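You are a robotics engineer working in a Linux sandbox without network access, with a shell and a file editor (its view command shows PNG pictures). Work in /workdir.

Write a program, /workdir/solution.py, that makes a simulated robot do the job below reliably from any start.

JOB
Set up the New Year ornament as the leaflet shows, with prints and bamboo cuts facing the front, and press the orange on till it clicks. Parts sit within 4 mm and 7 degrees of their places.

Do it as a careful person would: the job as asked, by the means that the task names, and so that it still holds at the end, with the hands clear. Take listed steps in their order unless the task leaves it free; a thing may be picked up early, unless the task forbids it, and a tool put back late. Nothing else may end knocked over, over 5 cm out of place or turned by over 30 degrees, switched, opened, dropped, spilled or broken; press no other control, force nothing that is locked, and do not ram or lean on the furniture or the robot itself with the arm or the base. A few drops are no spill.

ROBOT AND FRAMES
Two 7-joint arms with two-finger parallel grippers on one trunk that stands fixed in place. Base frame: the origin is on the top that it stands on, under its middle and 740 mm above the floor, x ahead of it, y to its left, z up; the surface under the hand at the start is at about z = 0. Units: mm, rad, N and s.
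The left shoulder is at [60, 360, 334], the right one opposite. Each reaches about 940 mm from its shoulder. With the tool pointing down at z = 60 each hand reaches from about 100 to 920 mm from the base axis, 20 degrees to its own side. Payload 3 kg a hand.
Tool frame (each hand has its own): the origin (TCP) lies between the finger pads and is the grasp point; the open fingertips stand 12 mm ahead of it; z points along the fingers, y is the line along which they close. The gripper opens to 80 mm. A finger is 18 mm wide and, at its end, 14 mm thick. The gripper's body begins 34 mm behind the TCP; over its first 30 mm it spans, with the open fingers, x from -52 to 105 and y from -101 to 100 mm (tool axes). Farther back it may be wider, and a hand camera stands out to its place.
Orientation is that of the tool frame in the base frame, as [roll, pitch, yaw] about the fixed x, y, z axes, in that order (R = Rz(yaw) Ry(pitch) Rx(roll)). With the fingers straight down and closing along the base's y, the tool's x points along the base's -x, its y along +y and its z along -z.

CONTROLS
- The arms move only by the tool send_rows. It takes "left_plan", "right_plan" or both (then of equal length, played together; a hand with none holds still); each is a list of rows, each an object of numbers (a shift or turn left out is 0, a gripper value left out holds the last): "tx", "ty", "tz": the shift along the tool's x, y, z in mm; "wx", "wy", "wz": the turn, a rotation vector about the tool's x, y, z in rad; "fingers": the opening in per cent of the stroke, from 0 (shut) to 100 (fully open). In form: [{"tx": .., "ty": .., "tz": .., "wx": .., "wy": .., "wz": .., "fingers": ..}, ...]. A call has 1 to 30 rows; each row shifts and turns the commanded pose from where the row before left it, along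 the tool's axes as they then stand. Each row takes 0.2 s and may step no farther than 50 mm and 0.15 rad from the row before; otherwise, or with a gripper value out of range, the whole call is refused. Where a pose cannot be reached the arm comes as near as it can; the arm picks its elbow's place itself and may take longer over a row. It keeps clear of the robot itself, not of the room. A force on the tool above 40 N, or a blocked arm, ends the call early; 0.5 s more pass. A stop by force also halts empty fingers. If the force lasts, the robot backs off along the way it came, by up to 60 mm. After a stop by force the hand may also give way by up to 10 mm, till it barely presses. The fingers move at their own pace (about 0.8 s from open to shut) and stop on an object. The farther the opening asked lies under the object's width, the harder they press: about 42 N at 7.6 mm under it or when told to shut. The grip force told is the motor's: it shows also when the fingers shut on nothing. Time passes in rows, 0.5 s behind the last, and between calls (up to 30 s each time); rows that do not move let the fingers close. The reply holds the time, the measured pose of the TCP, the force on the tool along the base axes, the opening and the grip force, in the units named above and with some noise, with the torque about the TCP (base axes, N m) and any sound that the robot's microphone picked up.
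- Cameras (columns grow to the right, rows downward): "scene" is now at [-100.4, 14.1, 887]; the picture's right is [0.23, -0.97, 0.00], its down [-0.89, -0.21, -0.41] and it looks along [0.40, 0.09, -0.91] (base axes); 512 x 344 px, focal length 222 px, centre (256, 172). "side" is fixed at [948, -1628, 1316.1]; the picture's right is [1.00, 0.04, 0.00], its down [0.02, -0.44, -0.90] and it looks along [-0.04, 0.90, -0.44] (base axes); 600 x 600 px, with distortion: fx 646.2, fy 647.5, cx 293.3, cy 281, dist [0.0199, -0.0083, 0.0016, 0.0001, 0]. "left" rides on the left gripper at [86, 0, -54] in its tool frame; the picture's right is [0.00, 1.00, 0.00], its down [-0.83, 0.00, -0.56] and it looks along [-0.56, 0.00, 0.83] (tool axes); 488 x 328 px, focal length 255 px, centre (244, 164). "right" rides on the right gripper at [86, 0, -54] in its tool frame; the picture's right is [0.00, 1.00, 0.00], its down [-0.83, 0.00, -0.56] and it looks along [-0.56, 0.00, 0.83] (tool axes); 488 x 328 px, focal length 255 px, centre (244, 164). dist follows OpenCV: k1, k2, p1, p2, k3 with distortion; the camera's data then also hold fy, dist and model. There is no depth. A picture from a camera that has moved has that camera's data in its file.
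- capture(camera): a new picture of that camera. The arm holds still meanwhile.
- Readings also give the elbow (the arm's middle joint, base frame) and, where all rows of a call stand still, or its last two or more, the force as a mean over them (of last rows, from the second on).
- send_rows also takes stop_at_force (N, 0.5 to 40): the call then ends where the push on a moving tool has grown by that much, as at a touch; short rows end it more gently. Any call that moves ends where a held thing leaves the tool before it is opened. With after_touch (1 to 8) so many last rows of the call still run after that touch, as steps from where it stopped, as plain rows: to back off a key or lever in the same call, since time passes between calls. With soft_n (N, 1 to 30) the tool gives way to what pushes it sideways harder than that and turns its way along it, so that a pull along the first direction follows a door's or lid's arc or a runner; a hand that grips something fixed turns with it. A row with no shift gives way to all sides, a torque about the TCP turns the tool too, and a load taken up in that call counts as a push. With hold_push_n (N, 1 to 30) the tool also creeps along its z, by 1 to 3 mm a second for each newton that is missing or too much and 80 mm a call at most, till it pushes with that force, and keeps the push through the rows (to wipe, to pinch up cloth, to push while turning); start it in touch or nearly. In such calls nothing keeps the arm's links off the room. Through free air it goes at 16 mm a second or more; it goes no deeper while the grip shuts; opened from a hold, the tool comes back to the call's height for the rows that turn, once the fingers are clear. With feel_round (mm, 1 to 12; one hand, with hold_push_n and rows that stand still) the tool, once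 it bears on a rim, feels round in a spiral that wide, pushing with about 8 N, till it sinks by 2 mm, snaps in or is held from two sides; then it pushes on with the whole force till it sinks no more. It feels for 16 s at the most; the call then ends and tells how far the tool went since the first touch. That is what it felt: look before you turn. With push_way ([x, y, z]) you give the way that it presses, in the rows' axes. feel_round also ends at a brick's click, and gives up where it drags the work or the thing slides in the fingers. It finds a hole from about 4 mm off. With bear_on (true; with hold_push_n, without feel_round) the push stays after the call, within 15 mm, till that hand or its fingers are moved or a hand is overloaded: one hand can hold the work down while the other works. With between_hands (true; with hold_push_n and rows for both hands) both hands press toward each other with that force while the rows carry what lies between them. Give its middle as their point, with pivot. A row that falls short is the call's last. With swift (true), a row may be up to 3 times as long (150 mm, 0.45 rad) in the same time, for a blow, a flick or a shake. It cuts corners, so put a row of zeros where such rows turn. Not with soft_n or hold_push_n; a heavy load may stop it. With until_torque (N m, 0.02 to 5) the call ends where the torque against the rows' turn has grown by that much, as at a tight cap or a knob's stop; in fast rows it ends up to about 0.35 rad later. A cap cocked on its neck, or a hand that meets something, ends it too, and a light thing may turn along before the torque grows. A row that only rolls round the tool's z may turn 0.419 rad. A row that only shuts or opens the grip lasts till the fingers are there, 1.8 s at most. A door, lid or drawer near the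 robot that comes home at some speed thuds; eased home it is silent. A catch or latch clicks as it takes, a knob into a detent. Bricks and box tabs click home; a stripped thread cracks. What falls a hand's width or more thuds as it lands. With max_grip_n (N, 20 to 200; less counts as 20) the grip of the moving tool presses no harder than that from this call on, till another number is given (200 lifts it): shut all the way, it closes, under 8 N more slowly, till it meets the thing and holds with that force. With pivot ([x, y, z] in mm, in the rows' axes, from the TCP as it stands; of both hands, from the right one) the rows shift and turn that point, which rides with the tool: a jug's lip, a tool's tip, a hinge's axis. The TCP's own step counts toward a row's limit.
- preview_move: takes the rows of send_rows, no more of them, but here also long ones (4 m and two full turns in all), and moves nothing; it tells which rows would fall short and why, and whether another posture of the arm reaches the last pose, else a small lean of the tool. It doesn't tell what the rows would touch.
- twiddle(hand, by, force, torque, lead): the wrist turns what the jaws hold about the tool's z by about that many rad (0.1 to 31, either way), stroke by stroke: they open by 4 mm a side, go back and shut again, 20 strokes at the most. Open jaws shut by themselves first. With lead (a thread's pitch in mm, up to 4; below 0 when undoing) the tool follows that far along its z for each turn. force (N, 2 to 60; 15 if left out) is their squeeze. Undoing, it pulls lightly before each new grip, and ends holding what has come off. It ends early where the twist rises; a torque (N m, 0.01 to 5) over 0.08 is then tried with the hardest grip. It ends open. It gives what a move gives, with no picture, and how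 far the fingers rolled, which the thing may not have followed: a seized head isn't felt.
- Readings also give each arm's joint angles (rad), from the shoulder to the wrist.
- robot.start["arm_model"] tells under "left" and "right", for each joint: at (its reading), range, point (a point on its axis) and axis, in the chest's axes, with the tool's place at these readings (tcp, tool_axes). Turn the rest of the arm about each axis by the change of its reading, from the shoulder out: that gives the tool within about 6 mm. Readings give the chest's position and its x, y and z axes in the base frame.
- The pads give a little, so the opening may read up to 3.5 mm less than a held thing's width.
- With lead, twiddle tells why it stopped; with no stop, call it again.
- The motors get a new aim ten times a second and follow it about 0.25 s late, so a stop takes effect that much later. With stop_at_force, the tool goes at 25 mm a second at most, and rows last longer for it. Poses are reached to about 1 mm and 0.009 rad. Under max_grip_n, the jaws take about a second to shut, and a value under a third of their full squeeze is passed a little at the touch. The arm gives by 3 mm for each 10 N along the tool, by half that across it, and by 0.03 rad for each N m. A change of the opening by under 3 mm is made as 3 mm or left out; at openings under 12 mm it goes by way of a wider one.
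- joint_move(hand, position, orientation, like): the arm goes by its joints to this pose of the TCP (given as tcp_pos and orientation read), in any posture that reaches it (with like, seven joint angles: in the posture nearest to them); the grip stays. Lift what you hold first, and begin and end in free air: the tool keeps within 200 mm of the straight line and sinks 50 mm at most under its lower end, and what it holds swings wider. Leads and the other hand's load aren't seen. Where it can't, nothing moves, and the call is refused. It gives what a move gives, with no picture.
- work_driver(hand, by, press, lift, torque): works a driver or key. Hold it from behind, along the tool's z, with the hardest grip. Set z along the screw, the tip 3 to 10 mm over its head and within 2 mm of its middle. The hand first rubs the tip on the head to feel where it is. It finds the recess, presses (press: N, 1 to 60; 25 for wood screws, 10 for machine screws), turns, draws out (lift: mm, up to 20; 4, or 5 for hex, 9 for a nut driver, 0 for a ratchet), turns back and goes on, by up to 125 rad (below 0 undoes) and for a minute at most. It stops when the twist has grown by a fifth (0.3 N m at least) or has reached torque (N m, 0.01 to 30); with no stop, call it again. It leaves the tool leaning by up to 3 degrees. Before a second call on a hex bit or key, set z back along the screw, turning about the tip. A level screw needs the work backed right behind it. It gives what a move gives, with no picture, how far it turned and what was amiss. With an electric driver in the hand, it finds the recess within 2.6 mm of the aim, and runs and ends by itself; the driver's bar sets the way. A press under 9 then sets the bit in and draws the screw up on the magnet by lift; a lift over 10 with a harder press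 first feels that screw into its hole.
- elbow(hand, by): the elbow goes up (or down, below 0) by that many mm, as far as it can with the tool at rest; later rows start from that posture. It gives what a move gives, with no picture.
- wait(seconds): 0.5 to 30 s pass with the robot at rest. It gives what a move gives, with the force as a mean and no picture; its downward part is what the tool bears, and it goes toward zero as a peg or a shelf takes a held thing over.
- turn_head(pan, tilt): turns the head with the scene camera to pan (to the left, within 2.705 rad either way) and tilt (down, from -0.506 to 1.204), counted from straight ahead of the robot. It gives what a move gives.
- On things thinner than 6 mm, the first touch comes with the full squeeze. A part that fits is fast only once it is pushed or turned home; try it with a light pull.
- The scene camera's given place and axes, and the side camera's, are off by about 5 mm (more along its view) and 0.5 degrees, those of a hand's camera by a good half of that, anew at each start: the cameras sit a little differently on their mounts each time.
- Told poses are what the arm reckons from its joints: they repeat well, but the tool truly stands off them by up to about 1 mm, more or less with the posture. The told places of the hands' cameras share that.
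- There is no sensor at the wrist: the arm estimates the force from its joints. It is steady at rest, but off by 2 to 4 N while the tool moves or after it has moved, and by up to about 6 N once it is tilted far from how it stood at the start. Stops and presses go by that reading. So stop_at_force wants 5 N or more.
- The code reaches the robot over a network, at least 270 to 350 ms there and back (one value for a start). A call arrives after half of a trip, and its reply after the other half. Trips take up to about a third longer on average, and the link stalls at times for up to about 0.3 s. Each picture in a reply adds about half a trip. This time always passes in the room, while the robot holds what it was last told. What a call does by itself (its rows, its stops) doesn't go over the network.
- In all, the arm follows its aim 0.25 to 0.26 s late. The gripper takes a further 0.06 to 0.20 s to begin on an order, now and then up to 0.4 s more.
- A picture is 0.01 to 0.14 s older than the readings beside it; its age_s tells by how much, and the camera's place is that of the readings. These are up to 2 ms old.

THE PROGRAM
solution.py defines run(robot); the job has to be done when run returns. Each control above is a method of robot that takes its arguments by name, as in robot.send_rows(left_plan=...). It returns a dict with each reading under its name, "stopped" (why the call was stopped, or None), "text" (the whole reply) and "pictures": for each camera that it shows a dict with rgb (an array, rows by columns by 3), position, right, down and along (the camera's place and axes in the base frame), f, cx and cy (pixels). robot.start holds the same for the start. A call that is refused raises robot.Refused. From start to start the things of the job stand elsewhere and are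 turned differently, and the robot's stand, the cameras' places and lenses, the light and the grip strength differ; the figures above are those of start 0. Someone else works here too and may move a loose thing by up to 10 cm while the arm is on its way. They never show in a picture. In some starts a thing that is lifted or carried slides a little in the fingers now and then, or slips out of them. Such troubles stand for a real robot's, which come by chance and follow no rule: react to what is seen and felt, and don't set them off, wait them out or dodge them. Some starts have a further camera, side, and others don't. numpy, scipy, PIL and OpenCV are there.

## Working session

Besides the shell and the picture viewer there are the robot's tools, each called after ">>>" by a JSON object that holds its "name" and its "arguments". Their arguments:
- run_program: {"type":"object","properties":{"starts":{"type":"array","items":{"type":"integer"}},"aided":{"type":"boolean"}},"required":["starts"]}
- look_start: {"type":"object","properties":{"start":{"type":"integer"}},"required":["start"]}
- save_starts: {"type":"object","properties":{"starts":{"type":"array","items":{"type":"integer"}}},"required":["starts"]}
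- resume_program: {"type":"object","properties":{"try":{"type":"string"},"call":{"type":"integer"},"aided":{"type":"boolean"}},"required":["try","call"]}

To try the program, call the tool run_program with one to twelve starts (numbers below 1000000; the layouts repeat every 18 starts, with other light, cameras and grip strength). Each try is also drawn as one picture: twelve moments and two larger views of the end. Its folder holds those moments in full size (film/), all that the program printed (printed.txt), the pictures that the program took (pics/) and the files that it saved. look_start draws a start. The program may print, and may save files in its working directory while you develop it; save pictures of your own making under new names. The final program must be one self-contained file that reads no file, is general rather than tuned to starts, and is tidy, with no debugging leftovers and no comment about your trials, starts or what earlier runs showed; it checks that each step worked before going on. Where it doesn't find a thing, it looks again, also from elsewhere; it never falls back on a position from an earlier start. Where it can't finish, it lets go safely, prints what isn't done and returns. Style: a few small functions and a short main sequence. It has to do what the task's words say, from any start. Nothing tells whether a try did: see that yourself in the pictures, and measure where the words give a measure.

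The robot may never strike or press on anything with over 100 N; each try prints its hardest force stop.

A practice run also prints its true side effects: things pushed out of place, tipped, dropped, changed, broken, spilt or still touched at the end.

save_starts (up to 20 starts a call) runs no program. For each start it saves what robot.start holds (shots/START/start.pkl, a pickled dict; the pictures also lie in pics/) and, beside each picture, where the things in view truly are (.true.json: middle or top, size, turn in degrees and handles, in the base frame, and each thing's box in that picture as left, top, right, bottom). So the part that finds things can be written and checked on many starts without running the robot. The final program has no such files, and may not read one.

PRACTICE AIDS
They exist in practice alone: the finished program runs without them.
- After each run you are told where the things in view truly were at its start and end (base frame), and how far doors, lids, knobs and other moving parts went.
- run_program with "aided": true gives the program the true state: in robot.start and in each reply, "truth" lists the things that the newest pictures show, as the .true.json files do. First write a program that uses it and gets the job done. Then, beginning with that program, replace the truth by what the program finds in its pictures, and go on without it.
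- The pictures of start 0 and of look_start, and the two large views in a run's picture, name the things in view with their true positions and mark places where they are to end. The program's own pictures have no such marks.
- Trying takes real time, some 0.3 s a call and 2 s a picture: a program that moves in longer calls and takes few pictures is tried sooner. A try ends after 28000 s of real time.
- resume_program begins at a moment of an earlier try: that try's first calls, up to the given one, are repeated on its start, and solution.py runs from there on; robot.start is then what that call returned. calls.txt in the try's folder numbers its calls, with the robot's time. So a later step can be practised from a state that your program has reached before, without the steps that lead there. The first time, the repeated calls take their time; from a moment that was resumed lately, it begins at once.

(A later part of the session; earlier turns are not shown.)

```bash
cd /workdir && cat src/a_base.py src/b_shape.py src/c_parts.py
```

```text
"""Sets up the New Year ornament.

Every thing is known as a small mesh. The hands' cameras find the meshes by colour and fit them by their
edges. One hand carries a part while the other hand's camera watches it go into its place.
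Lengths are in mm and angles in rad; a pose is a 4 x 4 matrix, and the front of a thing is its -y.
"""
import copy
import functools
import itertools
import operator

import cv2
import numpy as np
from scipy.spatial import ConvexHull
from scipy.spatial.transform import Rotation

DEG = np.pi / 180
X, Y, Z = np.eye(3)
DICE = np.random.default_rng(0)


class Trouble(Exception):
    """A step did not work out."""


class NoWay(Trouble):
    """An arm cannot get there."""


class Lost(Trouble):
    """A thing has to be looked for again."""

    def __init__(self, thing):
        super().__init__(f'the {thing.name} is not where it was')
        thing.lost = True


# ---------------------------------------------------------------- poses

def frame(axes, origin):
    """Poses from rotation matrices and origins."""
    T = np.zeros(np.broadcast_shapes(np.shape(axes)[:-2], np.shape(origin)[:-1]) + (4, 4))
    T[..., :3, :3], T[..., :3, 3], T[..., 3, 3] = axes, origin, 1
    return T


def spin(axis, angle):
    """Rotation matrices about a unit axis."""
    K, angle = np.cross(np.eye(3), axis), np.asarray(angle)[..., None, None]
    return np.eye(3) + np.sin(angle) * K + (1 - np.cos(angle)) * (K @ K)


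def pose(shift=(0, 0, 0), turn=(0, 0, 0)):
    return frame(Rotation.from_rotvec(turn).as_matrix(), shift)


def flat(x=0, y=0, z=0, yaw=0):
    return frame(spin(Z, yaw), np.stack(np.broadcast_arrays(x, y, z), -1))


def inv(T):
    axes = np.swapaxes(T[..., :3, :3], -1, -2)
    return frame(axes, -(axes @ T[..., :3, 3:])[..., 0])


def apply(T, points):
    """The points (or one point) as carried by each pose."""
    if np.ndim(points) == 1:
        return T[..., :3, :3] @ points + T[..., :3, 3]
    return points @ np.swapaxes(T[..., :3, :3], -1, -2) + T[..., None, :3, 3]


def twist(T):
    """Shift and rotation vector of a pose."""
    return np.r_[T[:3, 3], Rotation.from_matrix(T[:3, :3]).as_rotvec()]


def apart(A, B):
    """Distance and angle between two poses."""
    return norm(twist(inv(A) @ B).reshape(2, 3))


def yaw_of(T):
    return np.arctan2(T[1, 0] - T[0, 1], T[0, 0] + T[1, 1])


def dot(a, b):
    return np.einsum('...k,...k->...', a, b)


def norm(v):
    return np.sqrt(dot(v, v))


def unit(v):
    return v / np.maximum(norm(v), 1e-9)[..., None]


def grid(*values):
    """All combinations of the values, a row each."""
    return np.array(list(itertools.product(*values)), float)
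# ---------------------------------------------------------------- meshes and blocks

def circle(r, n=32):
    a = np.arange(n) * 2 * np.pi / n
    return r * np.c_[np.cos(a), np.sin(a)]


def arc(r, half_angle, n=13):
    """Points on a circle, left and right of its top."""
    a = np.linspace(half_angle, -half_angle, n)
    return r * np.c_[np.sin(a), np.cos(a)]


def rect(a, b):
    return np.array([[a, -b], [a, b], [-a, b], [-a, -b]], float)


def octagon(half, cut):
    corner = np.array([[half, half - cut], [half - cut, half]])
    return np.vstack([corner @ spin(Z, k * np.pi / 2)[:2, :2].T for k in range(4)])


def loft(*rows, at=np.eye(4)):
    """A skin over rows of (outline, height, colour up to the next outline), running out, up and in."""
    points = np.array([np.c_[line, np.broadcast_to(z, len(line))] for line, z, _ in rows])
    return apply(at, points), np.array([colour for _, _, colour in rows[:-1]], float)


def lathe(*rows, at=np.eye(4), n=32):
    return loft(*[(circle(r, n), z, colour) for r, z, colour in rows], at=at)


def slab(line, low, high, side, top=None, at=np.eye(4)):
    top, hub = top or side, line * 0 + line.mean(0)
    return loft((hub, low, side), (line, low, side), (line, high, top), (hub, high, top), at=at)


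def decal(line, z, colour, at):
    line = np.array(line, float)
    return loft((line, z, colour), (line * 0 + line.mean(0), z, colour), at=at)


def tube(outer, inner, low, high, side, top, inside, at=np.eye(4)):
    rows = (outer, low, side), (outer, high, top), (inner, high, inside), (inner, low, top), (outer, low, top)
    return loft(*rows, at=at)


def cast(faces, rays):
    """The nearest triangle along each ray from the origin, and 1 / its depth (0 for a miss)."""
    if not len(faces):
        return np.zeros(len(rays), int), np.zeros(len(rays))
    solve = np.linalg.inv(faces).transpose(2, 0, 1).astype(np.float32)
    a, b, c = rays.astype(np.float32) @ solve.transpose(0, 2, 1)
    nearness = (a + b + c) * (np.minimum(np.minimum(a, b), c) >= 0)
    return nearness.argmax(1), nearness.max(1)


class Shape:
    """Coloured triangles, the edges that may show in a picture, and dots spread over the surface."""
    SIDES = unit(np.delete(grid(*[(-1, 0, 1)] * 3), 13, 0))

    def __init__(self, *skins):
        faces, colours, ends, sides, marked = [], [], [], [], []
        for points, colour in skins:
            ahead = np.roll(points, -1, 1)
            normal = unit(np.cross(ahead[1:] - points[:-1], points[1:] - ahead[:-1]))
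            for corners in ((points[:-1], ahead[:-1], ahead[1:]), (points[:-1], ahead[1:], points[1:])):
                faces.append(np.stack(corners, 2).reshape(-1, 3, 3))
                colours.append(np.repeat(colour, points.shape[1], 0))
            change = np.r_[True, (colour[1:] != colour[:-1]).any(1), True]
            padded = np.concatenate([normal[:1], normal, normal[-1:]])
            ends += [np.stack([points, ahead], 2), np.stack([points[:-1], points[1:]], 2)]
            sides += [np.stack([padded[:-1], padded[1:]], 2), np.stack([np.roll(normal, 1, 1), normal], 2)]
            marked += [np.repeat(change, points.shape[1]), np.zeros(normal[..., 0].size, bool)]
        faces, colours = np.concatenate(faces), np.concatenate(colours)
        span = np.cross(faces[:, 1] - faces[:, 0], faces[:, 2] - faces[:, 0]) / 2
        real = norm(span) > 1e-6
        self.faces, self.colours, self.normals = faces[real], colours[real], unit(span[real])
        self.ends, self.sides = (np.concatenate([a.reshape(-1, 2, 3) for a in part]) for part in (ends, sides))
        self.marked = np.concatenate(marked) | (dot(self.sides[:, 0], self.sides[:, 1]) < 0.75)
        self.corners = np.unique(self.faces.reshape(-1, 3).round(1), axis=0)
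        self.middle = (self.corners.min(0) + self.corners.max(0)) / 2
        self.radius = norm(self.corners - self.middle).max()
        self.scatter(norm(span[real]))

    def scatter(self, areas, n=1500):
        """Spreads the dots evenly, and notes for each of SIDES which of them the shape does not hide from there."""
        a, b, c = np.outer([0.8191725, 0.6710436, 0.5497005], np.arange(n) + 0.5) % 1
        which = np.searchsorted(np.cumsum(areas), a * areas.sum())
        self.dots = np.einsum('cn,nck->nk', [1 - b ** 0.5, b ** 0.5 * c, b ** 0.5 * (1 - c)], self.faces[which])
        self.dot_faces, self.area, self.shown = which, areas.sum(), np.zeros((len(self.SIDES), n), bool)
        for side, shown in zip(self.SIDES, self.shown):
            eye = self.middle + 6 * self.radius * side
            faces, rays = self.faces - eye, self.dots - eye
            nearness = cast(faces[dot(self.normals, faces[:, 0]) < -1e-3], rays)[1]
            shown[:] = (nearness < 1 + 0.05 / norm(rays)) | (abs(dot(self.normals[which], unit(rays)) - 0.1) < 0.2)

    def lit(self, faces, rise):
        """The faces' colours under light from above, where their normals rise by so much."""
        return self.colours[faces] * (1 - (1 - rise[..., None]) * [0.31, 0.365, 0.44])


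def block(a, b, low, high, at=np.eye(4), corner=0, wall=1000):
    """Something to keep clear of: a box of half sizes a and b, perhaps with round corners or hollow."""
    return at @ flat(z=(low + high) / 2), np.array([a, b, (high - low) / 2]), corner, wall


def drum(r, low, high, at=np.eye(4)):
    return block(r, r, low, high, at, corner=r)


def clearance(spheres, blocks, floor=0, far=50):
    """Least distance of each set of balls from the blocks and a level floor, up to `far`."""
    centres, radii = spheres.reshape(-1, 4)[:, :3], spheres.reshape(-1, 4)[:, 3]
    least = np.minimum(centres[:, 2] - radii - floor, far)
    low = np.flatnonzero(centres[:, 2] - radii < far + max([T[2, 3] + abs(T[2, :3]) @ h for T, h, _, _ in blocks] + [0]))
    for T, half, corner, wall in blocks:
        near = low[norm(centres[low] - T[:3, 3]) - radii[low] < norm(half) + far]
        x, y, z = (abs((centres[near] - T[:3, 3]) @ T[:3, :3]) - half + [corner, corner, 0]).T
        side = np.where((x > 0) & (y > 0), np.hypot(x, y), np.maximum(x, y)) - corner
        side = np.maximum(side, -side - wall)
        distance = np.where((side > 0) & (z > 0), np.hypot(side, z), np.maximum(side, z))
        least[near] = np.minimum(least[near], distance - radii[near])
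    return least.reshape(spheres.shape[:-1]).min(-1)
# ---------------------------------------------------------------- the things

PAD = 55
TABLE, BLACK, INK, WHITE, PAPER = (190, 165, 125), (51, 51, 51), (58, 52, 46), (209, 210, 206), (205, 206, 203)
GOLD, BRASS, GILT, RED, ORANGE = (190, 155, 72), (74, 58, 30), (210, 164, 77), (185, 60, 55), (195, 116, 48)
WOOD, BEECH, DIM_WOOD, BROWN = (187, 168, 130), (160, 133, 97), (128, 113, 86), (140, 110, 75)
STRAW, ROPE, CREAM, SHADE = (160, 134, 85), (85, 72, 44), (196, 186, 153), (82, 68, 50)
GREEN, PINE, LEAF, CUT, PITH = (75, 129, 62), (46, 62, 43), (58, 95, 54), (218, 215, 172), (180, 172, 122)
GREY, KHAKI, OCHRE, SEPIA = (90, 89, 89), (155, 140, 95), (105, 82, 45), (95, 80, 68)
UPRIGHT = pose(turn=(np.pi / 2, 0, 0))
LEAN = pose((0, -96.3, 0), (62 * DEG, 0, 0))
POLES = ((0, 6, 92), (-5.3, -3.1, 74), (5.3, -3.1, 60))
RINGS = ((-100, 18, 19), (100, 18, 19), (80, -50, 17))
BOARD_TOP, BOARD_CORNERS = 14, np.c_[rect(138, 82), [8] * 4]
ALL_ROUND, ACROSS, ALONG = range(0, 360, 10), (0, 180), (90, 270)


class Kind:
    """A mesh, its blocks, and its holds: (point, width, headings of the hand, dislike).

    `period` is the turn in degrees after which it looks the same, 0 for a round thing; `yaws` are the ways
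    it may face."""

    def __init__(self, name, skins, blocks, holds=(), period=360, yaws=None):
        self.name, self.skins, self.blocks, self.holds, self.period = name, skins, blocks, holds, period
        self.shape, self.yaws = Shape(*skins), np.array(yaws or range(0, period or 1, 15)) * DEG

    def resting(self, axes):
        """The poses in which the thing, turned so, just touches the floor with its middle over the origin."""
        lowest = (axes[..., 2, :] @ self.shape.corners.T).min(-1)
        return frame(axes, -axes @ self.shape.middle * [1, 1, 0] - lowest[..., None] * Z)


def joined(members):
    """One kind for a group of (kind, pose). It stands for the first of them."""
    skins = [(apply(T, points), colours) for kind, T in members for points, colours in kind.skins]
    return Kind(members[0][0].name, skins, []) if members[1:] else members[0][0]


def clips(y, low, high, side, top):
    return [slab(rect(10, 1.7), low, high, side, top, flat(x, y + k)) for x in (-60, 60) for k in (-4.8, 4.8)]


def turned(colour, radii, heights):
    """A round thing with a dark hole under it, as wide as the first radius."""
    hole = (0, 8, np.multiply(colour, 0.2)), (radii[0] - 1.2, 8, np.multiply(colour, 0.45))
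    return lathe(*hole, *[(r, z, colour) for r, z in zip(radii, heights)], n=40)


def pole(x, y, z):
    outer, inner = circle(5.3, 16), circle(3.3, 16)
    return loft((outer, 28, GREEN), (outer, z + 1.6 * outer[:, 1], CUT), (inner, z + 1.6 * inner[:, 1], PITH),
                (inner * 0, z, PITH), at=flat(x, y))


def sketch(x, y, size, board, screen=None):
    """One of the leaflet's drawings of the board, perhaps with the screen on it."""
    corners = np.array([[-39, -3], [23, -17], [40, 3], [-24, 17], [-16, 10], [32, 2], [32, 35], [-16, 44]]) * size + [x, y]
    return [decal(corners[:4], 0.1, board, LEAN)] + [decal(corners[4:], 0.2, screen, LEAN) for _ in range(bool(screen))]


def hold_on_poles(heading):
    across = spin(Z, heading * DEG)[:, 1]
    offsets = np.array(POLES) @ across
    middle = 56 * Z + across * (offsets.max() + offsets.min()) / 2
    return middle, np.ptp(offsets) + 10.4, [heading], (heading % 60 > 0) / 2


BOARD = Kind('board', [
    slab(rect(137.8, 81.8), -1, 13, BLACK), slab(octagon(22.8, 5), 14, 21, BLACK), *clips(70, 14, 31, BRASS, GOLD),
    *[tube(circle(r + 2), circle(r), 14, 22, BRASS, GOLD, BRASS, flat(x, y)) for x, y, r in RINGS],
    tube(rect(16.5, 6), rect(14.4, 3.9), 14, 26, BRASS, GOLD, BRASS, flat(-80, -52)),
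    *[slab(rect(2.5, 6.4), 14, 26.5, BRASS, GOLD, flat(x, 70)) for x in (-103.5, 103.5)]],
    [block(138, 82, 0, 14), block(23, 23, 0, 21), block(106, 7, 0, 32, flat(0, 70)), block(17, 6, 0, 27, flat(-80, -52)),
     *[drum(r + 2, 0, 22, flat(x, y)) for x, y, r in RINGS]], [((0, 0, 27.5), 45.6, ACROSS + ALONG, 0)])
HOLDER = Kind('holder', [
    slab(rect(130, 45), 0, 8, BEECH, (175, 148, 109)), *clips(30, 8, 28, BEECH, BEECH),
    tube(rect(9.5, 5.5), rect(7.3, 3.4), 8, 26, BEECH, BEECH, DIM_WOOD, flat(-50, -30)),
    tube(rect(16.5, 6), rect(14.4, 3.9), 8, 22, BEECH, BEECH, DIM_WOOD, flat(60, -30))],
    [block(130, 45, 0, 8), block(70, 7, 0, 28, flat(0, 30)), block(10, 6, 0, 26, flat(-50, -30)),
     block(17, 6, 0, 22, flat(60, -30))])
LEAFLET = Kind('leaflet', [
    slab(rect(210, 148.5) + [0, 151.5], -1.5, 0, PAPER, at=LEAN), *sketch(-149, 220, 1.08, BLACK),
    *sketch(-50, 207, 0.83, GREY, OCHRE), *sketch(149, 207, 0.85, GREY, KHAKI), *sketch(-27, 37, 1.29, BLACK, OCHRE),
    *sketch(49, 120, 1, GREY, KHAKI), *sketch(150, 120, 1, GREY, KHAKI), *sketch(-152, 32, 1, GREY, KHAKI),
    *[decal(rect(a, b) + [x, y], 0.1, colour, LEAN) for x, y, a, b, colour in (
        (126, 49.5, 57, 34.5, BLACK), (-144, 130, 42, 31, KHAKI), (-43, 126, 43, 27, KHAKI), (60, 228, 38, 21, KHAKI),
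        (48, 197, 46, 9, GREY))], decal(octagon(21, 7) + [126, 49], 0.2, KHAKI, LEAN)],
    [block(215, 152, -60, 6, LEAN @ flat(0, 150)), block(215, 60, 0, 170, flat(0, 45))], yaws=range(-135, -40, 10))
FOOT = Kind('foot', [
    tube(octagon(27, 7.6), octagon(24.5, 6.2), 0, 44, WOOD, WOOD, DIM_WOOD), slab(octagon(24.5, 6.2), 0, 0.2, SHADE),
    *[slab(circle(7, 16) + [0, 22], 26, 27.1, SHADE, at=flat(yaw=k * np.pi / 2) @ UPRIGHT) for k in range(4)]],
    [block(27, 27, 0, 44, corner=8)], [((0, 0, 30), 54, ACROSS + ALONG, 0)], period=90)
SCREEN = Kind('screen', [
    slab(rect(99.9, 1.9), 0, 124.9, SEPIA, INK), decal(rect(97.7, 60) + [0, 62.4], 2, GILT, UPRIGHT),
    decal(circle(12.2, 16) + [64.3, 102.2], 2.1, RED, UPRIGHT)],
    [block(100, 2, 0, 125)], [((-32, 0, 106), 4, [0], 0), ((32, 0, 106), 4, [180], 0), ((0, 0, 106), 4, ACROSS, 3)])
TRAY = Kind('tray', [
    loft((octagon(0, 0), 0, WOOD), (octagon(22.8, 5), 0, DIM_WOOD), (octagon(22.8, 5), 7.3, DIM_WOOD),
         (octagon(26, 6), 7.3, WOOD), (octagon(50, 16), 7.3, WOOD), (octagon(50, 16), 25, WOOD),
         (octagon(47, 14.2), 25, DIM_WOOD), (octagon(47, 14.2), 11, BEECH), (octagon(0, 0), 11, BEECH)),
    lathe((45, 11.2, RED), (38, 11.2, WHITE), (0, 11.2, WHITE), n=4), slab(circle(6, 16), 11, 21.5, WOOD, at=flat(0, -5)),
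    tube(rect(9.5, 5.5), rect(7.35, 3.45), 11, 29, (135, 50, 45), RED, (110, 35, 35), flat(0, 38))],
    [block(50, 50, 8, 25, corner=22, wall=3), block(50, 50, 8, 11, corner=22), drum(6, 0, 21.5, flat(0, -5)),
     block(9.5, 5.5, 11, 29, flat(0, 38)), block(22.8, 22.8, 0, 8, corner=8)],
    [((0, -5, 25.5), 12, ALL_ROUND, 0.5), ((0, -48.5, 25.5), 3, ACROSS, 0), ((-48.5, 0, 25.5), 3, ALONG, 0),
     ((48.5, 0, 25.5), 3, ALONG, 0), ((0, 0, -2), 45.6, ACROSS + ALONG, 10)])
LARGE = Kind('large mochi', [
    turned(WHITE, (7.7, 22, 26.9, 29, 28, 26.9, 23.6, 17.9, 10, 5, 5, 4, 0),
           (0, 0, 1.8, 6.5, 14.4, 18.7, 22.6, 25.2, 25.7, 25.7, 32.2, 33.8, 33.8))],
    [drum(29, 0, 26), drum(5, 0, 34)], [((0, 0, 20), 58, ALL_ROUND, 0)], period=0)
FAN = Kind('fan', [
    slab(np.vstack([[0, 40], arc(56, 58 * DEG) + [0, 50]]), -1.5, 1.5, RED, at=UPRIGHT), slab(rect(5.9, 2), 0, 50, INK),
    slab(circle(11, 16) + [0, 89], 1, 1.7, GILT, at=UPRIGHT)],
    [block(6, 2, 0, 60), block(30, 1.5, 55, 106), block(48, 1.5, 68, 96)],
    [((0, 0, 88), 3, ACROSS, 0), ((0, 0, 37), 12, ALONG, 10)])
SMALL = Kind('small mochi', [
    turned(WHITE, (6.7, 17.6, 21.1, 22.9, 22.1, 21.1, 18.5, 14.2, 8, 3.5, 3.5, 2.5, 0),
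           (0, 0, 1.8, 5.5, 12.2, 15.6, 18.7, 20.9, 21.2, 21.2, 27.6, 29, 29))],
    [drum(23, 0, 22), drum(4, 0, 29)], [((0, 0, 17), 46, ALL_ROUND, 0)], period=0)
FRUIT = Kind('orange', [
    turned(ORANGE, (4.7, 7, 10.9, 13.8, 15.2, 14.5, 12.4, 8.8, 3.5, 0), (0, 0, 2.6, 6.2, 11, 15.8, 19.5, 22.5, 24.1, 24.2))],
    [drum(15, 0, 25)], [((0, 0, 16.5), 30, ALL_ROUND, 0)], period=0)
FRUIT.shape.colours[FRUIT.shape.faces[..., 2].min(1) > 24] = LEAF  # without edges, as it may point any way
TUB = Kind('tub', [
    lathe((0, 0, STRAW), (16.7, 0, STRAW), (17.2, 12.1, ROPE), (17.2, 15.5, STRAW), (17.2, 25.1, ROPE),
          (17.2, 28.5, STRAW), (17.1, 33.8, STRAW), (13.7, 33.8, ROPE), (12.8, 5, (46, 37, 23)), (0, 5, ROPE))],
    [drum(17, 0, 34)], [((0, 0, 30), 34, ALL_ROUND, 0)], period=0)
BAMBOO = Kind('bamboo', [slab(circle(11.5), 0, 28, PINE), *[pole(*p) for p in POLES]],
              [drum(11.5, 0, 36), *[drum(5.2, 0, z + 8, flat(x, y)) for x, y, z in POLES]],
              [hold_on_poles(heading) for heading in ALL_ROUND])
BARREL = Kind('barrel', [
    lathe((0, 0, CREAM), (14.3, 0, CREAM), (15.9, 10, BROWN), (15.9, 11.8, CREAM), (16.2, 21, CREAM),
          (15.5, 32.7, BROWN), (15.5, 34.7, CREAM), (15, 36, CREAM), (0, 36, CREAM)),
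    loft(*[(-np.vstack([arc(16.4, 37 * DEG, 9), arc(15, 37 * DEG, 9)[::-1]]), z, RED) for z in (11.8, 32.4)])],
    [drum(16, 0, 36)], [((0, 0, 30), 32, ALL_ROUND, 0)])
PLAQUE = Kind('plaque', [
    slab(rect(13, 2.5), 0, 66, WOOD), decal([(9, 42.3), (8.4, 60.3), (-3.5, 60.3), (-7, 55), (-7, 42.3)], 2.6, SEPIA, UPRIGHT),
    decal([(5.4, 16.7), (8.5, 24), (8, 35), (-8, 35), (-8.7, 24), (-5.6, 16.7)], 2.6, INK, UPRIGHT)],
    [block(13, 2.5, 0, 66)], [((0, 0, 52), 26, ALONG, 0), ((0, 0, 52), 5, ACROSS, 0)])
SLOTS = {SCREEN: flat(0, 30, 8), FAN: flat(-50, -30, 8), PLAQUE: flat(60, -30, 8)}


class Node:
    """A pose within a parent's; a fit to pictures may adjust it."""

    def __init__(self, T=np.eye(4), parent=None):
        self.T, self.parent = T, parent

    def chain(self):
        return (self.parent.chain() if self.parent else []) + [self]

    def world(self):
        return self.parent.world() @ self.T if self.parent else self.T

    def attach(self, parent, T=None):
        """Hands it to another parent, at the given pose in the base frame or where it is."""
        T = self.world() if T is None else T
        self.parent, self.T = parent, inv(parent.world()) @ T if parent else T


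class Thing(Node):
    def __init__(self, kind, T=np.eye(4), parent=None):
        super().__init__(T, parent)
        self.kind, self.shape, self.name, self.lost = kind, kind.shape, kind.name, False

    def blocks(self):
        return [(self.world() @ T, *rest) for T, *rest in self.kind.blocks]

    def centre(self):
        return apply(self.world(), self.shape.middle)

    def standing(self):
        """Whether it is in its place or upright on the table."""
        return bool(self.parent) or self.T[2, 2] > np.cos(4 * DEG) and self.T[2, 3] < 4
```

```bash
cd /workdir && cat src/d_vision.py src/e_arm.py
```

```text
# ---------------------------------------------------------------- pictures

def tint(rgb):
    """Brightness and two hues, in units of their usual scatter."""
    r, g, b = np.moveaxis(np.log(np.maximum(np.float32(rgb), 0) + 14), -1, 0)
    hues = 4 * np.arcsinh(7.5 * (r - g) - 0.67), 3.5 * np.arcsinh(5.3 * b - 2.65 * (r + g) + 1.33)
    return np.stack([1.6 * (r + g + b), *hues], -1)


def agreement(a, b):
    """Log likelihood that two tints are of one colour."""
    return np.maximum(-dot(a - b, a - b) / 2, -4)


class Shot:
    """A picture from a hand's camera, with the robot's balls as they then stood and the table's edges."""

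    def __init__(self, arm, picture, robot_balls, table):
        self.arm, self.stance, self.balls, self.table = arm, arm.stance, robot_balls, table
        self.f, self.centre = picture['f'], np.array([picture['cx'], picture['cy']]) - 0.5
        self.image = cv2.GaussianBlur(picture['rgb'].astype(np.float32), (0, 0), 0.5)
        self.size = np.array(self.image.shape[1::-1])

    def balance(self):
        """Scales the colours so that the table looks the same in every camera and light."""
        self.image /= self.arm.gain
        self.tint = tint(self.image)

    def exposed(self, colours):
        """Colours as this camera can show them."""
        return np.minimum(colours, 253 / self.arm.gain)

    def pad_colour(self):
        """The colour of the open fingers' pads, which stay dark where the table is overexposed."""
        pads = grid((7, 9, 11), (-49, -47, -45, 45, 47, 49), (3, 5, 7))
        u, v = self.pixels(apply(inv(self.arm.mount.T), pads)).astype(int).T
        return np.median(self.image[v, u], 0)

    def camera(self):
        return self.stance.T @ self.arm.mount.T

    def view(self, thing):
        return inv(self.camera()) @ thing.world()

    def pixels(self, points):
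        return points[..., :2] / np.maximum(points[..., 2:], 1) * self.f + self.centre

    def rays(self, pixels):
        return np.c_[(pixels - self.centre) / self.f, np.ones(len(pixels))]

    def within(self, pixels):
        return ((pixels > 3) & (pixels < self.size - 4)).all(-1)

    def trace(self, rays, things):
        """Depth and colour of what each ray meets; NaN where the colour is not known."""
        camera, along = self.camera(), unit(rays)
        depth = -camera[2, 3] / np.minimum(rays @ camera[2, :3], -1e-3)
        spot = apply(camera, rays * depth[:, None])
        colour = np.where(on_table(self.table, spot)[:, None], TABLE, np.nan)
        for thing in things:
            view, shape = self.view(thing), thing.shape
            near = np.flatnonzero(norm(np.cross(along, apply(view, shape.middle))) < shape.radius)
            if len(near):
                faces = apply(view, shape.faces.reshape(-1, 3)).reshape(-1, 3, 3)
                front = np.flatnonzero(dot(shape.normals @ view[:3, :3].T, faces[:, 0]) < -1e-3)
                which, nearness = cast(faces[front], rays[near])
                hit = nearness * depth[near] > 1
                met = front[which[hit]]
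                depth[near[hit]] = 1 / nearness[hit]
                colour[near[hit]] = shape.lit(met, shape.normals[met] @ thing.world()[2, :3])
        spheres = carried(inv(camera), self.balls)
        spheres = spheres[(norm(spheres[:, :3]) > spheres[:, 3] + 30) & (spheres[:, 2] > 0)].astype(np.float32)
        ahead = along.astype(np.float32) @ spheres[:, :3].T
        inside = (spheres[:, 3] + 1.5) ** 2 - dot(spheres[:, :3], spheres[:, :3]) + ahead ** 2
        robot = np.where((inside > 0) & (ahead > 0), ahead - np.sqrt(abs(inside)), np.inf).min(1) * along[:, 2]
        colour[robot < depth] = np.nan
        return np.minimum(depth, robot), colour

    def outline(self, thing, things):
        """Points on the edges that a thing should show, their directions, and the colour steps across them."""
        view, shape = self.view(thing), thing.shape
        ends = apply(view, shape.ends.reshape(-1, 3)).reshape(-1, 2, 3)
        facing = dot(shape.sides @ view[:3, :3].T, ends.mean(1)[:, None]) < 0
        edges = np.flatnonzero(facing.any(1) & shape.marked | (facing[:, 0] != facing[:, 1]))
        lengths = norm(ends[edges, 1] - ends[edges, 0]) / np.maximum(ends[edges, :, 2].mean(1), 80) * self.f
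        run, step = np.r_[0, np.cumsum(lengths)], max(2, lengths.sum() / 1200)
        marks = np.arange(step / 2, run[-1], step)
        k = np.searchsorted(run, marks) - 1
        first, way = shape.ends[edges[k], 0], np.diff(shape.ends[edges[k]], axis=1)[:, 0]
        points, way = first + way * ((marks - run[k]) / lengths[k])[:, None], unit(way)
        seen, pixels, normals = self.project(thing, points, way)
        keep = self.within(pixels) & (seen[:, 2] > 25)
        points, way, seen, pixels, normals = (a[keep] for a in (points, way, seen, pixels, normals))
        depth, colour = self.trace(self.rays(np.vstack([pixels + k * normals for k in (0, -0.7, 0.7)])), things)
        keep, (_, before, after) = np.split(depth, 3)[0] > seen[:, 2] - 0.6, np.split(self.exposed(colour), 3)
        return points[keep], way[keep], (after - before)[keep]

    def project(self, thing, points, way):
        """Edge points in the camera's frame, their pixels, and the edges' normals in the picture."""
        view = self.view(thing)
        seen, pixels = apply(view, points), self.pixels(apply(view, points))
        return seen, pixels, unit(self.pixels(apply(view, points + 0.1 * way)) - pixels) @ [[0, -1], [1, 0]]

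    def seek(self, pixels, normals, steps, reach, lenience=0.45):
        """How far along each normal the picture has an edge, and how clearly (0 to 1).

        An edge with other colours than expected, as beside a shadow, counts by the share `lenience`."""
        s, rows = np.arange(-np.ceil(reach) - 1, np.ceil(reach) + 1.1, 0.5), np.arange(len(pixels))
        line, side = pixels[:, None] + normals[:, None] * s[:, None], (normals @ [[0, 1], [-1, 0]])[:, None]
        profile = sum(cv2.remap(self.image, np.float32(line + k * side), None, cv2.INTER_CUBIC) for k in (-1, 0, 1)) / 3
        slope, s = profile[:, 2:] - profile[:, :-2], s[2:-2]
        expected = np.maximum(dot(slope, unit(steps)[:, None]), lenience * norm(slope))
        answer = np.where(norm(steps)[:, None] > 45, expected, norm(slope))
        left, middle, right = answer[:, :-2], answer[:, 1:-1], answer[:, 2:]
        peaks = np.where((middle >= left) & (middle > right), middle, 0) * np.exp(-(s / reach) ** 2 / 2)
        best = peaks.argmax(1)
        a, b, c, strength = left[rows, best], middle[rows, best], right[rows, best], peaks[rows, best]
        offset = s[best] + np.clip((a - c) / np.minimum(a - 2 * b + c, -1e-6), -1, 1) / 4
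        return offset, np.clip(strength / 25, 0, 1) * (strength > 4)

    def edge_match(self, thing, things, poses):
        """For each pose near the thing's present one, how well its edges would lie on those in the picture."""
        points, way, steps = (a[::2] for a in self.outline(thing, things))
        if not len(points):
            return np.zeros(len(poses))
        normals, soft = self.project(thing, points, way)[2], cv2.GaussianBlur(self.image, (0, 0), 1.2)
        pixels = self.pixels(apply(inv(self.camera()) @ poses, points))
        before, after = (cv2.remap(soft, np.float32(pixels + k * normals), None, cv2.INTER_LINEAR) for k in (-1.5, 1.5))
        answer = np.where(norm(steps) > 45, dot(after - before, unit(steps)), norm(after - before) / 2)
        return (np.clip(answer, 0, 25) * self.within(pixels)).sum(1) / (len(points) + 40)

    def bare_table(self):
        """The points of the table's plane that nothing of the robot hides, and their colours."""
        pixels = grid(*(range(8, n - 8, 6) for n in self.size))
        depth, colour = self.trace(self.rays(pixels), [])
        free = ~np.isnan(colour[:, 0])
        u, v = pixels[free].astype(int).T
        return apply(self.camera(), self.rays(pixels[free]) * depth[free, None]), cv2.blur(self.image, (7, 7))[v, u]

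    def set_backdrop(self, things):
        """Notes for each pixel how near the known things are, and how well they explain its colour."""
        columns, rows = self.size // 4
        depth, colour = self.trace(self.rays(grid(range(rows), range(columns))[:, ::-1] * 4 + 1.5), things)
        self.depth, colour = (cv2.resize(np.float32(a).reshape(rows, columns, -1), tuple(self.size.tolist()),
                                         interpolation=cv2.INTER_NEAREST) for a in (depth, colour))
        fits = [agreement(self.tint, tint(self.exposed(colour * k))) - abs(k - 1) for k in (1.15, 1, 0.8, 0.62)]
        self.explained = np.nan_to_num(np.max(fits, 0), nan=-0.5)

    def strangeness(self, points):
        """How badly the backdrop explains the pixels around the points (0 to 4); NaN where they are out of view."""
        seen = apply(inv(self.camera()), points)
        pixels = self.pixels(seen)
        u, v = np.clip(pixels, 0, self.size - 1).astype(int).T
        in_view = self.within(pixels) & (seen[:, 2] > 25) & (seen[:, 2] < self.depth[v, u] + 6)
        return np.where(in_view, -cv2.blur(self.explained, (9, 9))[v, u], np.nan)

    def likeness(self, kind, poses, dots):
        """For each pose, how much better the thing explains the colours than the backdrop, and its area in view."""
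        shape, views = kind.shape, np.float32(inv(self.camera()) @ poses)
        score, area = np.zeros((2, len(poses)))
        middle = apply(views, shape.middle)
        which = np.flatnonzero((abs(middle[:, :2]) < middle[:, 2:] * self.size / 2 / self.f + shape.radius).all(1))
        normals = shape.normals[shape.dot_faces[:dots]]
        tints = tint(self.exposed(shape.lit(shape.dot_faces[:dots], np.linspace(-1, 1, 21)[:, None])))
        for part in np.array_split(which, len(which) * dots // 200000 + 1):
            eyes, points = inv(views[part])[:, :3, 3], apply(views[part], np.float32(shape.dots[:dots]))
            pixels, depth = self.pixels(points), np.maximum(points[..., 2], 60)
            u, v = np.moveaxis(np.clip(pixels + 0.5, 0, self.size - 1).astype(int), -1, 0)
            shown = shape.shown[((eyes - shape.middle) @ shape.SIDES.T).argmax(1), :dots] & self.within(pixels)
            shown &= (depth > 60) & (depth < self.depth[v, u] + 6)
            facing = np.maximum(eyes @ normals.T - dot(normals, shape.dots[:dots]), 0)
            facing *= facing > 0.2 * depth  # a glancing view shows reflections
            weight = shown * facing * shape.area / dots * self.f ** 2 / (depth * depth * depth)
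            expected = tints[(poses[part, 2, :3] @ normals.T * 10 + 10.5).astype(int), np.arange(dots)]
            gain = agreement(self.tint[v, u], expected) - self.explained[v, u]
            score[part], area[part] = (weight * gain).sum(1), weight.sum(1)
        return score, area


def on_table(table, points):
    return (points[:, :2] @ table[:, :2].T + table[:, 2] < 0).all(1)


def leeway(shift, turn, lift=None, tilt=None):
    """How far a fit may move a node (one sigma, in mm and degrees), along and about its own axes."""
    lift, tilt = lift or shift, tilt or turn
    return np.array([shift, shift, lift, tilt * DEG, tilt * DEG, turn * DEG])


def fit(shots, subjects, things, loose, reaches=(4, 3, 2, 1.5, 1.5)):
    """Adjusts the loose nodes (node: leeway) till the subjects' edges lie on those in the pictures."""
    nodes, outlines = list(loose), {}
    before, sigma = [inv(node.T) for node in nodes], np.concatenate(list(loose.values()))
    for turn, reach in enumerate(reaches):
        slopes, offsets, weights = [np.zeros((0, len(sigma)))], [[]], [[]]
        for shot, thing in itertools.product(shots, subjects):
            if turn == 0 or reaches[turn - 1] > 3:
                outlines[shot, thing] = shot.outline(thing, things)
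            points, way, steps = outlines[shot, thing]
            if not len(points):
                continue
            seen, pixels, normals = shot.project(thing, points, way)
            offset, weight = shot.seek(pixels, normals, steps, reach)
            pull = np.c_[normals, -dot(normals, seen[:, :2]) / seen[:, 2]] * shot.f / seen[:, 2:]
            slope = np.zeros((len(points), len(nodes), 6))
            for sign, chain in ((1, thing.chain()), (-1, (shot.stance, shot.arm.mount))):
                T = inv(shot.camera())
                for node in chain:
                    T = T @ node.T
                    if node in loose:
                        levers = np.cross(seen - T[:3, 3], pull)
                        slope[:, nodes.index(node)] += sign * np.c_[pull @ T[:3, :3], levers @ T[:3, :3]]
            slopes.append(slope.reshape(len(points), -1))
            offsets.append(offset)
            weights.append(weight * 80 / (80 + weight.sum()))  # a mesh's flaws are common to all its points
        J, offset, weight = map(np.concatenate, (slopes, offsets, weights))
        moved, change = np.concatenate([twist(T @ node.T) for T, node in zip(before, nodes)]), np.zeros(len(sigma))
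        for scale in reach / np.array([1.5, 2, 3, 4, 4]):
            W = J.T * weight / (1 + ((offset - J @ change) / scale) ** 2)
            change = np.linalg.solve(W @ J + np.diag(sigma ** -2), W @ offset - moved / sigma ** 2)
        for node, step in zip(nodes, change.reshape(-1, 2, 3)):
            node.T = node.T @ pose(*step)


def support(shots, subjects, things):
    """The share of the subjects' strong edges that the pictures show within a pixel, and their number."""
    found = expected = 0
    for shot, thing in itertools.product(shots, subjects):
        points, way, steps = shot.outline(thing, things)
        strong = norm(steps) > 45
        if strong.any():
            _, pixels, normals = shot.project(thing, points[strong], way[strong])
            offset, weight = shot.seek(pixels, normals, steps[strong], 1.5, lenience=0)
            found, expected = found + ((abs(offset) < 1) & (weight > 0.2)).sum(), expected + strong.sum()
    return found / max(expected, 1), expected
# ---------------------------------------------------------------- the arms' geometry

def balls(radius, centres):
    return np.c_[centres, np.broadcast_to(radius, len(centres))]


def carried(T, spheres):
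    """The balls (x, y, z, radius) as carried by each pose."""
    centres = apply(T, spheres[:, :3])
    return np.concatenate([centres, np.broadcast_to(spheres[:, 3:], centres.shape[:-1] + (1,))], -1)


def gap(some, others):
    """Least distance between two sets of balls."""
    between = norm(some[..., :, None, :3] - others[..., None, :, :3])
    return (between - some[..., :, None, 3] - others[..., None, :, 3]).min((-1, -2))


ROUGH_HAND = np.vstack([balls(42, grid([0], [-75, -38, 0, 38, 75], [-68])),
                        balls(24, grid([0], [-45, -15, 15, 45], [-12])),
                        balls(28, [[90, 0, -65], [50, 0, -80], [-38, 0, -62]]),
                        balls(50, [[0, 0, -130], [0, 45, -130]])])
HAND_BODY = np.vstack([balls(12, grid([-12, 12], np.linspace(-95, 95, 15), [-42])),
                       balls(27, grid([0], np.linspace(-84, 82, 10), [-62])),
                       balls(33, grid([0], np.linspace(-78, 76, 7), [-88])),
                       balls(13, grid([-43], [-9, 9], [-53, -71])),
                       balls(14, grid([82, 99], [-6, 6], [-57, -73])),
                       balls(12, [[40, 0, -87], [55, 0, -81], [70, 0, -76]]),
                       balls(48, [[0, 0, -130], [0, 0, -165]]), balls(34, [[0, 62, -132]])])
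FINGER = np.vstack([balls(4.5, grid([-4.7, 0, 4.7], np.linspace(inner, outer, 2 + (outer > 14)), [z]))
                    for z, inner, outer in ((7.7, 4.5, 9.5), (2, 4.5, 10.5), (-4, 5.5, 13), (-10, 9, 16),
                                            (-16, 11, 19), (-23, 10, 22), (-30, 7, 22))])


def finger_balls(tools, openings):
    return np.concatenate([carried(tools @ flat(yaw=yaw) @ flat(y=openings / 2), FINGER) for yaw in (0, np.pi)], -2)


def swing(axis, u, v):
    """The angle about the axis that takes u towards v."""
    return np.arctan2(dot(np.cross(u, v), axis), dot(u, v) - dot(u, axis) * dot(v, axis))


def swing_twice(a, b, u, v, branch):
    """The angles about two square axes that take u to v, turning about b first."""
    middle = (dot(v, a)[..., None] * a + dot(u, b)[..., None] * b
              + (branch * np.sqrt(dot(u, u) - dot(v, a) ** 2 - dot(u, b) ** 2))[..., None] * np.cross(a, b))
    return swing(a, middle, v), swing(b, u, middle)


class Linkage:
    """The joints of one arm, with balls for its links."""

    def __init__(self, start, side):
        model = start['arm_model'][side]
        chest = frame(np.transpose(start['chest axes']), start['chest position'])
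        self.at, (self.low, self.high) = np.array(model['at']), np.transpose(model['range'])
        self.whim = np.zeros(7)  # a liking for some postures, drawn anew so that a second try goes another way
        self.points, self.axes = apply(chest, np.array(model['point'])), unit(model['axis'] @ chest[:3, :3].T)
        self.tool_at = chest @ frame(Rotation.from_matrix(np.transpose(model['tool_axes'])).as_matrix(), model['tcp'])
        (shoulder, _, upper, elbow, wrist, _, flange), a = self.points, self.axes
        back, up = a[4] * np.sign(a[4] @ (elbow - wrist)), -self.tool_at[:3, 2]
        inward = -a[5] * np.sign(shoulder[1])
        self.link_balls = [
            (0, balls(66, [shoulder + 60 * a[1], shoulder - 60 * a[1]])),
            (1, balls(62, np.linspace(shoulder, upper, 5)[1:4])),
            (2, balls(66, [elbow + 50 * a[3], elbow - 50 * a[3]])),
            (4, balls(60, [wrist + 340 * back, wrist + 280 * back, wrist + 220 * back])),
            (4, balls([42, 42, 55], [wrist + k * back + j * inward for k, j in ((150, 60), (80, 85), (0, 70))])),
            (5, balls(54, [wrist, flange + 75 * up, flange + 140 * up]))]

    def turn(self, joint, by):
        axes = spin(self.axes[joint], by)
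        return frame(axes, self.points[joint] - axes @ self.points[joint])

    def forward(self, q):
        """The tool's pose and the links' balls for joint angles."""
        links = list(itertools.accumulate((self.turn(j, q[..., j] - self.at[j]) for j in range(7)), np.matmul))
        return links[6] @ self.tool_at, np.concatenate([carried(links[j], b) for j, b in self.link_balls], -2)

    @np.errstate(invalid='ignore')
    def postures(self, tools):
        """A fan of joint angles for each tool pose; NaN where one is out of range."""
        (shoulder, _, _, elbow, wrist, _, _), a = self.points, self.axes
        d7 = np.linspace(self.low[6] + 0.1, self.high[6] - 0.1, 48)[:, None, None] - self.at[6]
        G = (tools @ inv(self.tool_at))[..., None, None, None, :, :] @ self.turn(6, -d7)
        u, v, span = wrist - elbow, shoulder - elbow, apply(inv(G), shoulder) - wrist
        d4 = swing(a[3], u, v) - np.arccos((u @ u + v @ v - dot(span, span)) / (2 * norm(u) * norm(v)))
        both = np.array([1, -1])
        d5, d6 = swing_twice(a[4], a[5], span, apply(self.turn(3, -d4), shoulder) - wrist, both[:, None])
        R = G[..., :3, :3] @ spin(a[5], -d6) @ spin(a[4], -d5) @ spin(a[3], -d4)
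        d1, d2 = swing_twice(a[0], a[1], a[2], R @ a[2], both)
        d3 = swing(a[2], a[3], spin(a[1], -d2) @ spin(a[0], -d1) @ R @ a[3])
        q = np.stack(np.broadcast_arrays(d1, d2, d3, d4, d5, d6, d7), -1) + self.at
        q = ((q - self.low) % (2 * np.pi) + self.low).reshape(tools.shape[:-2] + (-1, 7))
        q[~((q > self.low + 0.05) & (q < self.high - 0.05)).all(-1)] = np.nan
        return q

    def strain(self, q):
        """How awkward a posture is."""
        room = np.minimum(q - self.low, self.high - q)
        return np.exp(-room / 0.2).sum(-1) * 2 + q ** 2 @ [0.03, 0, 0.12, 0, 0.06, 0, 0] + (q - self.at) @ self.whim
```

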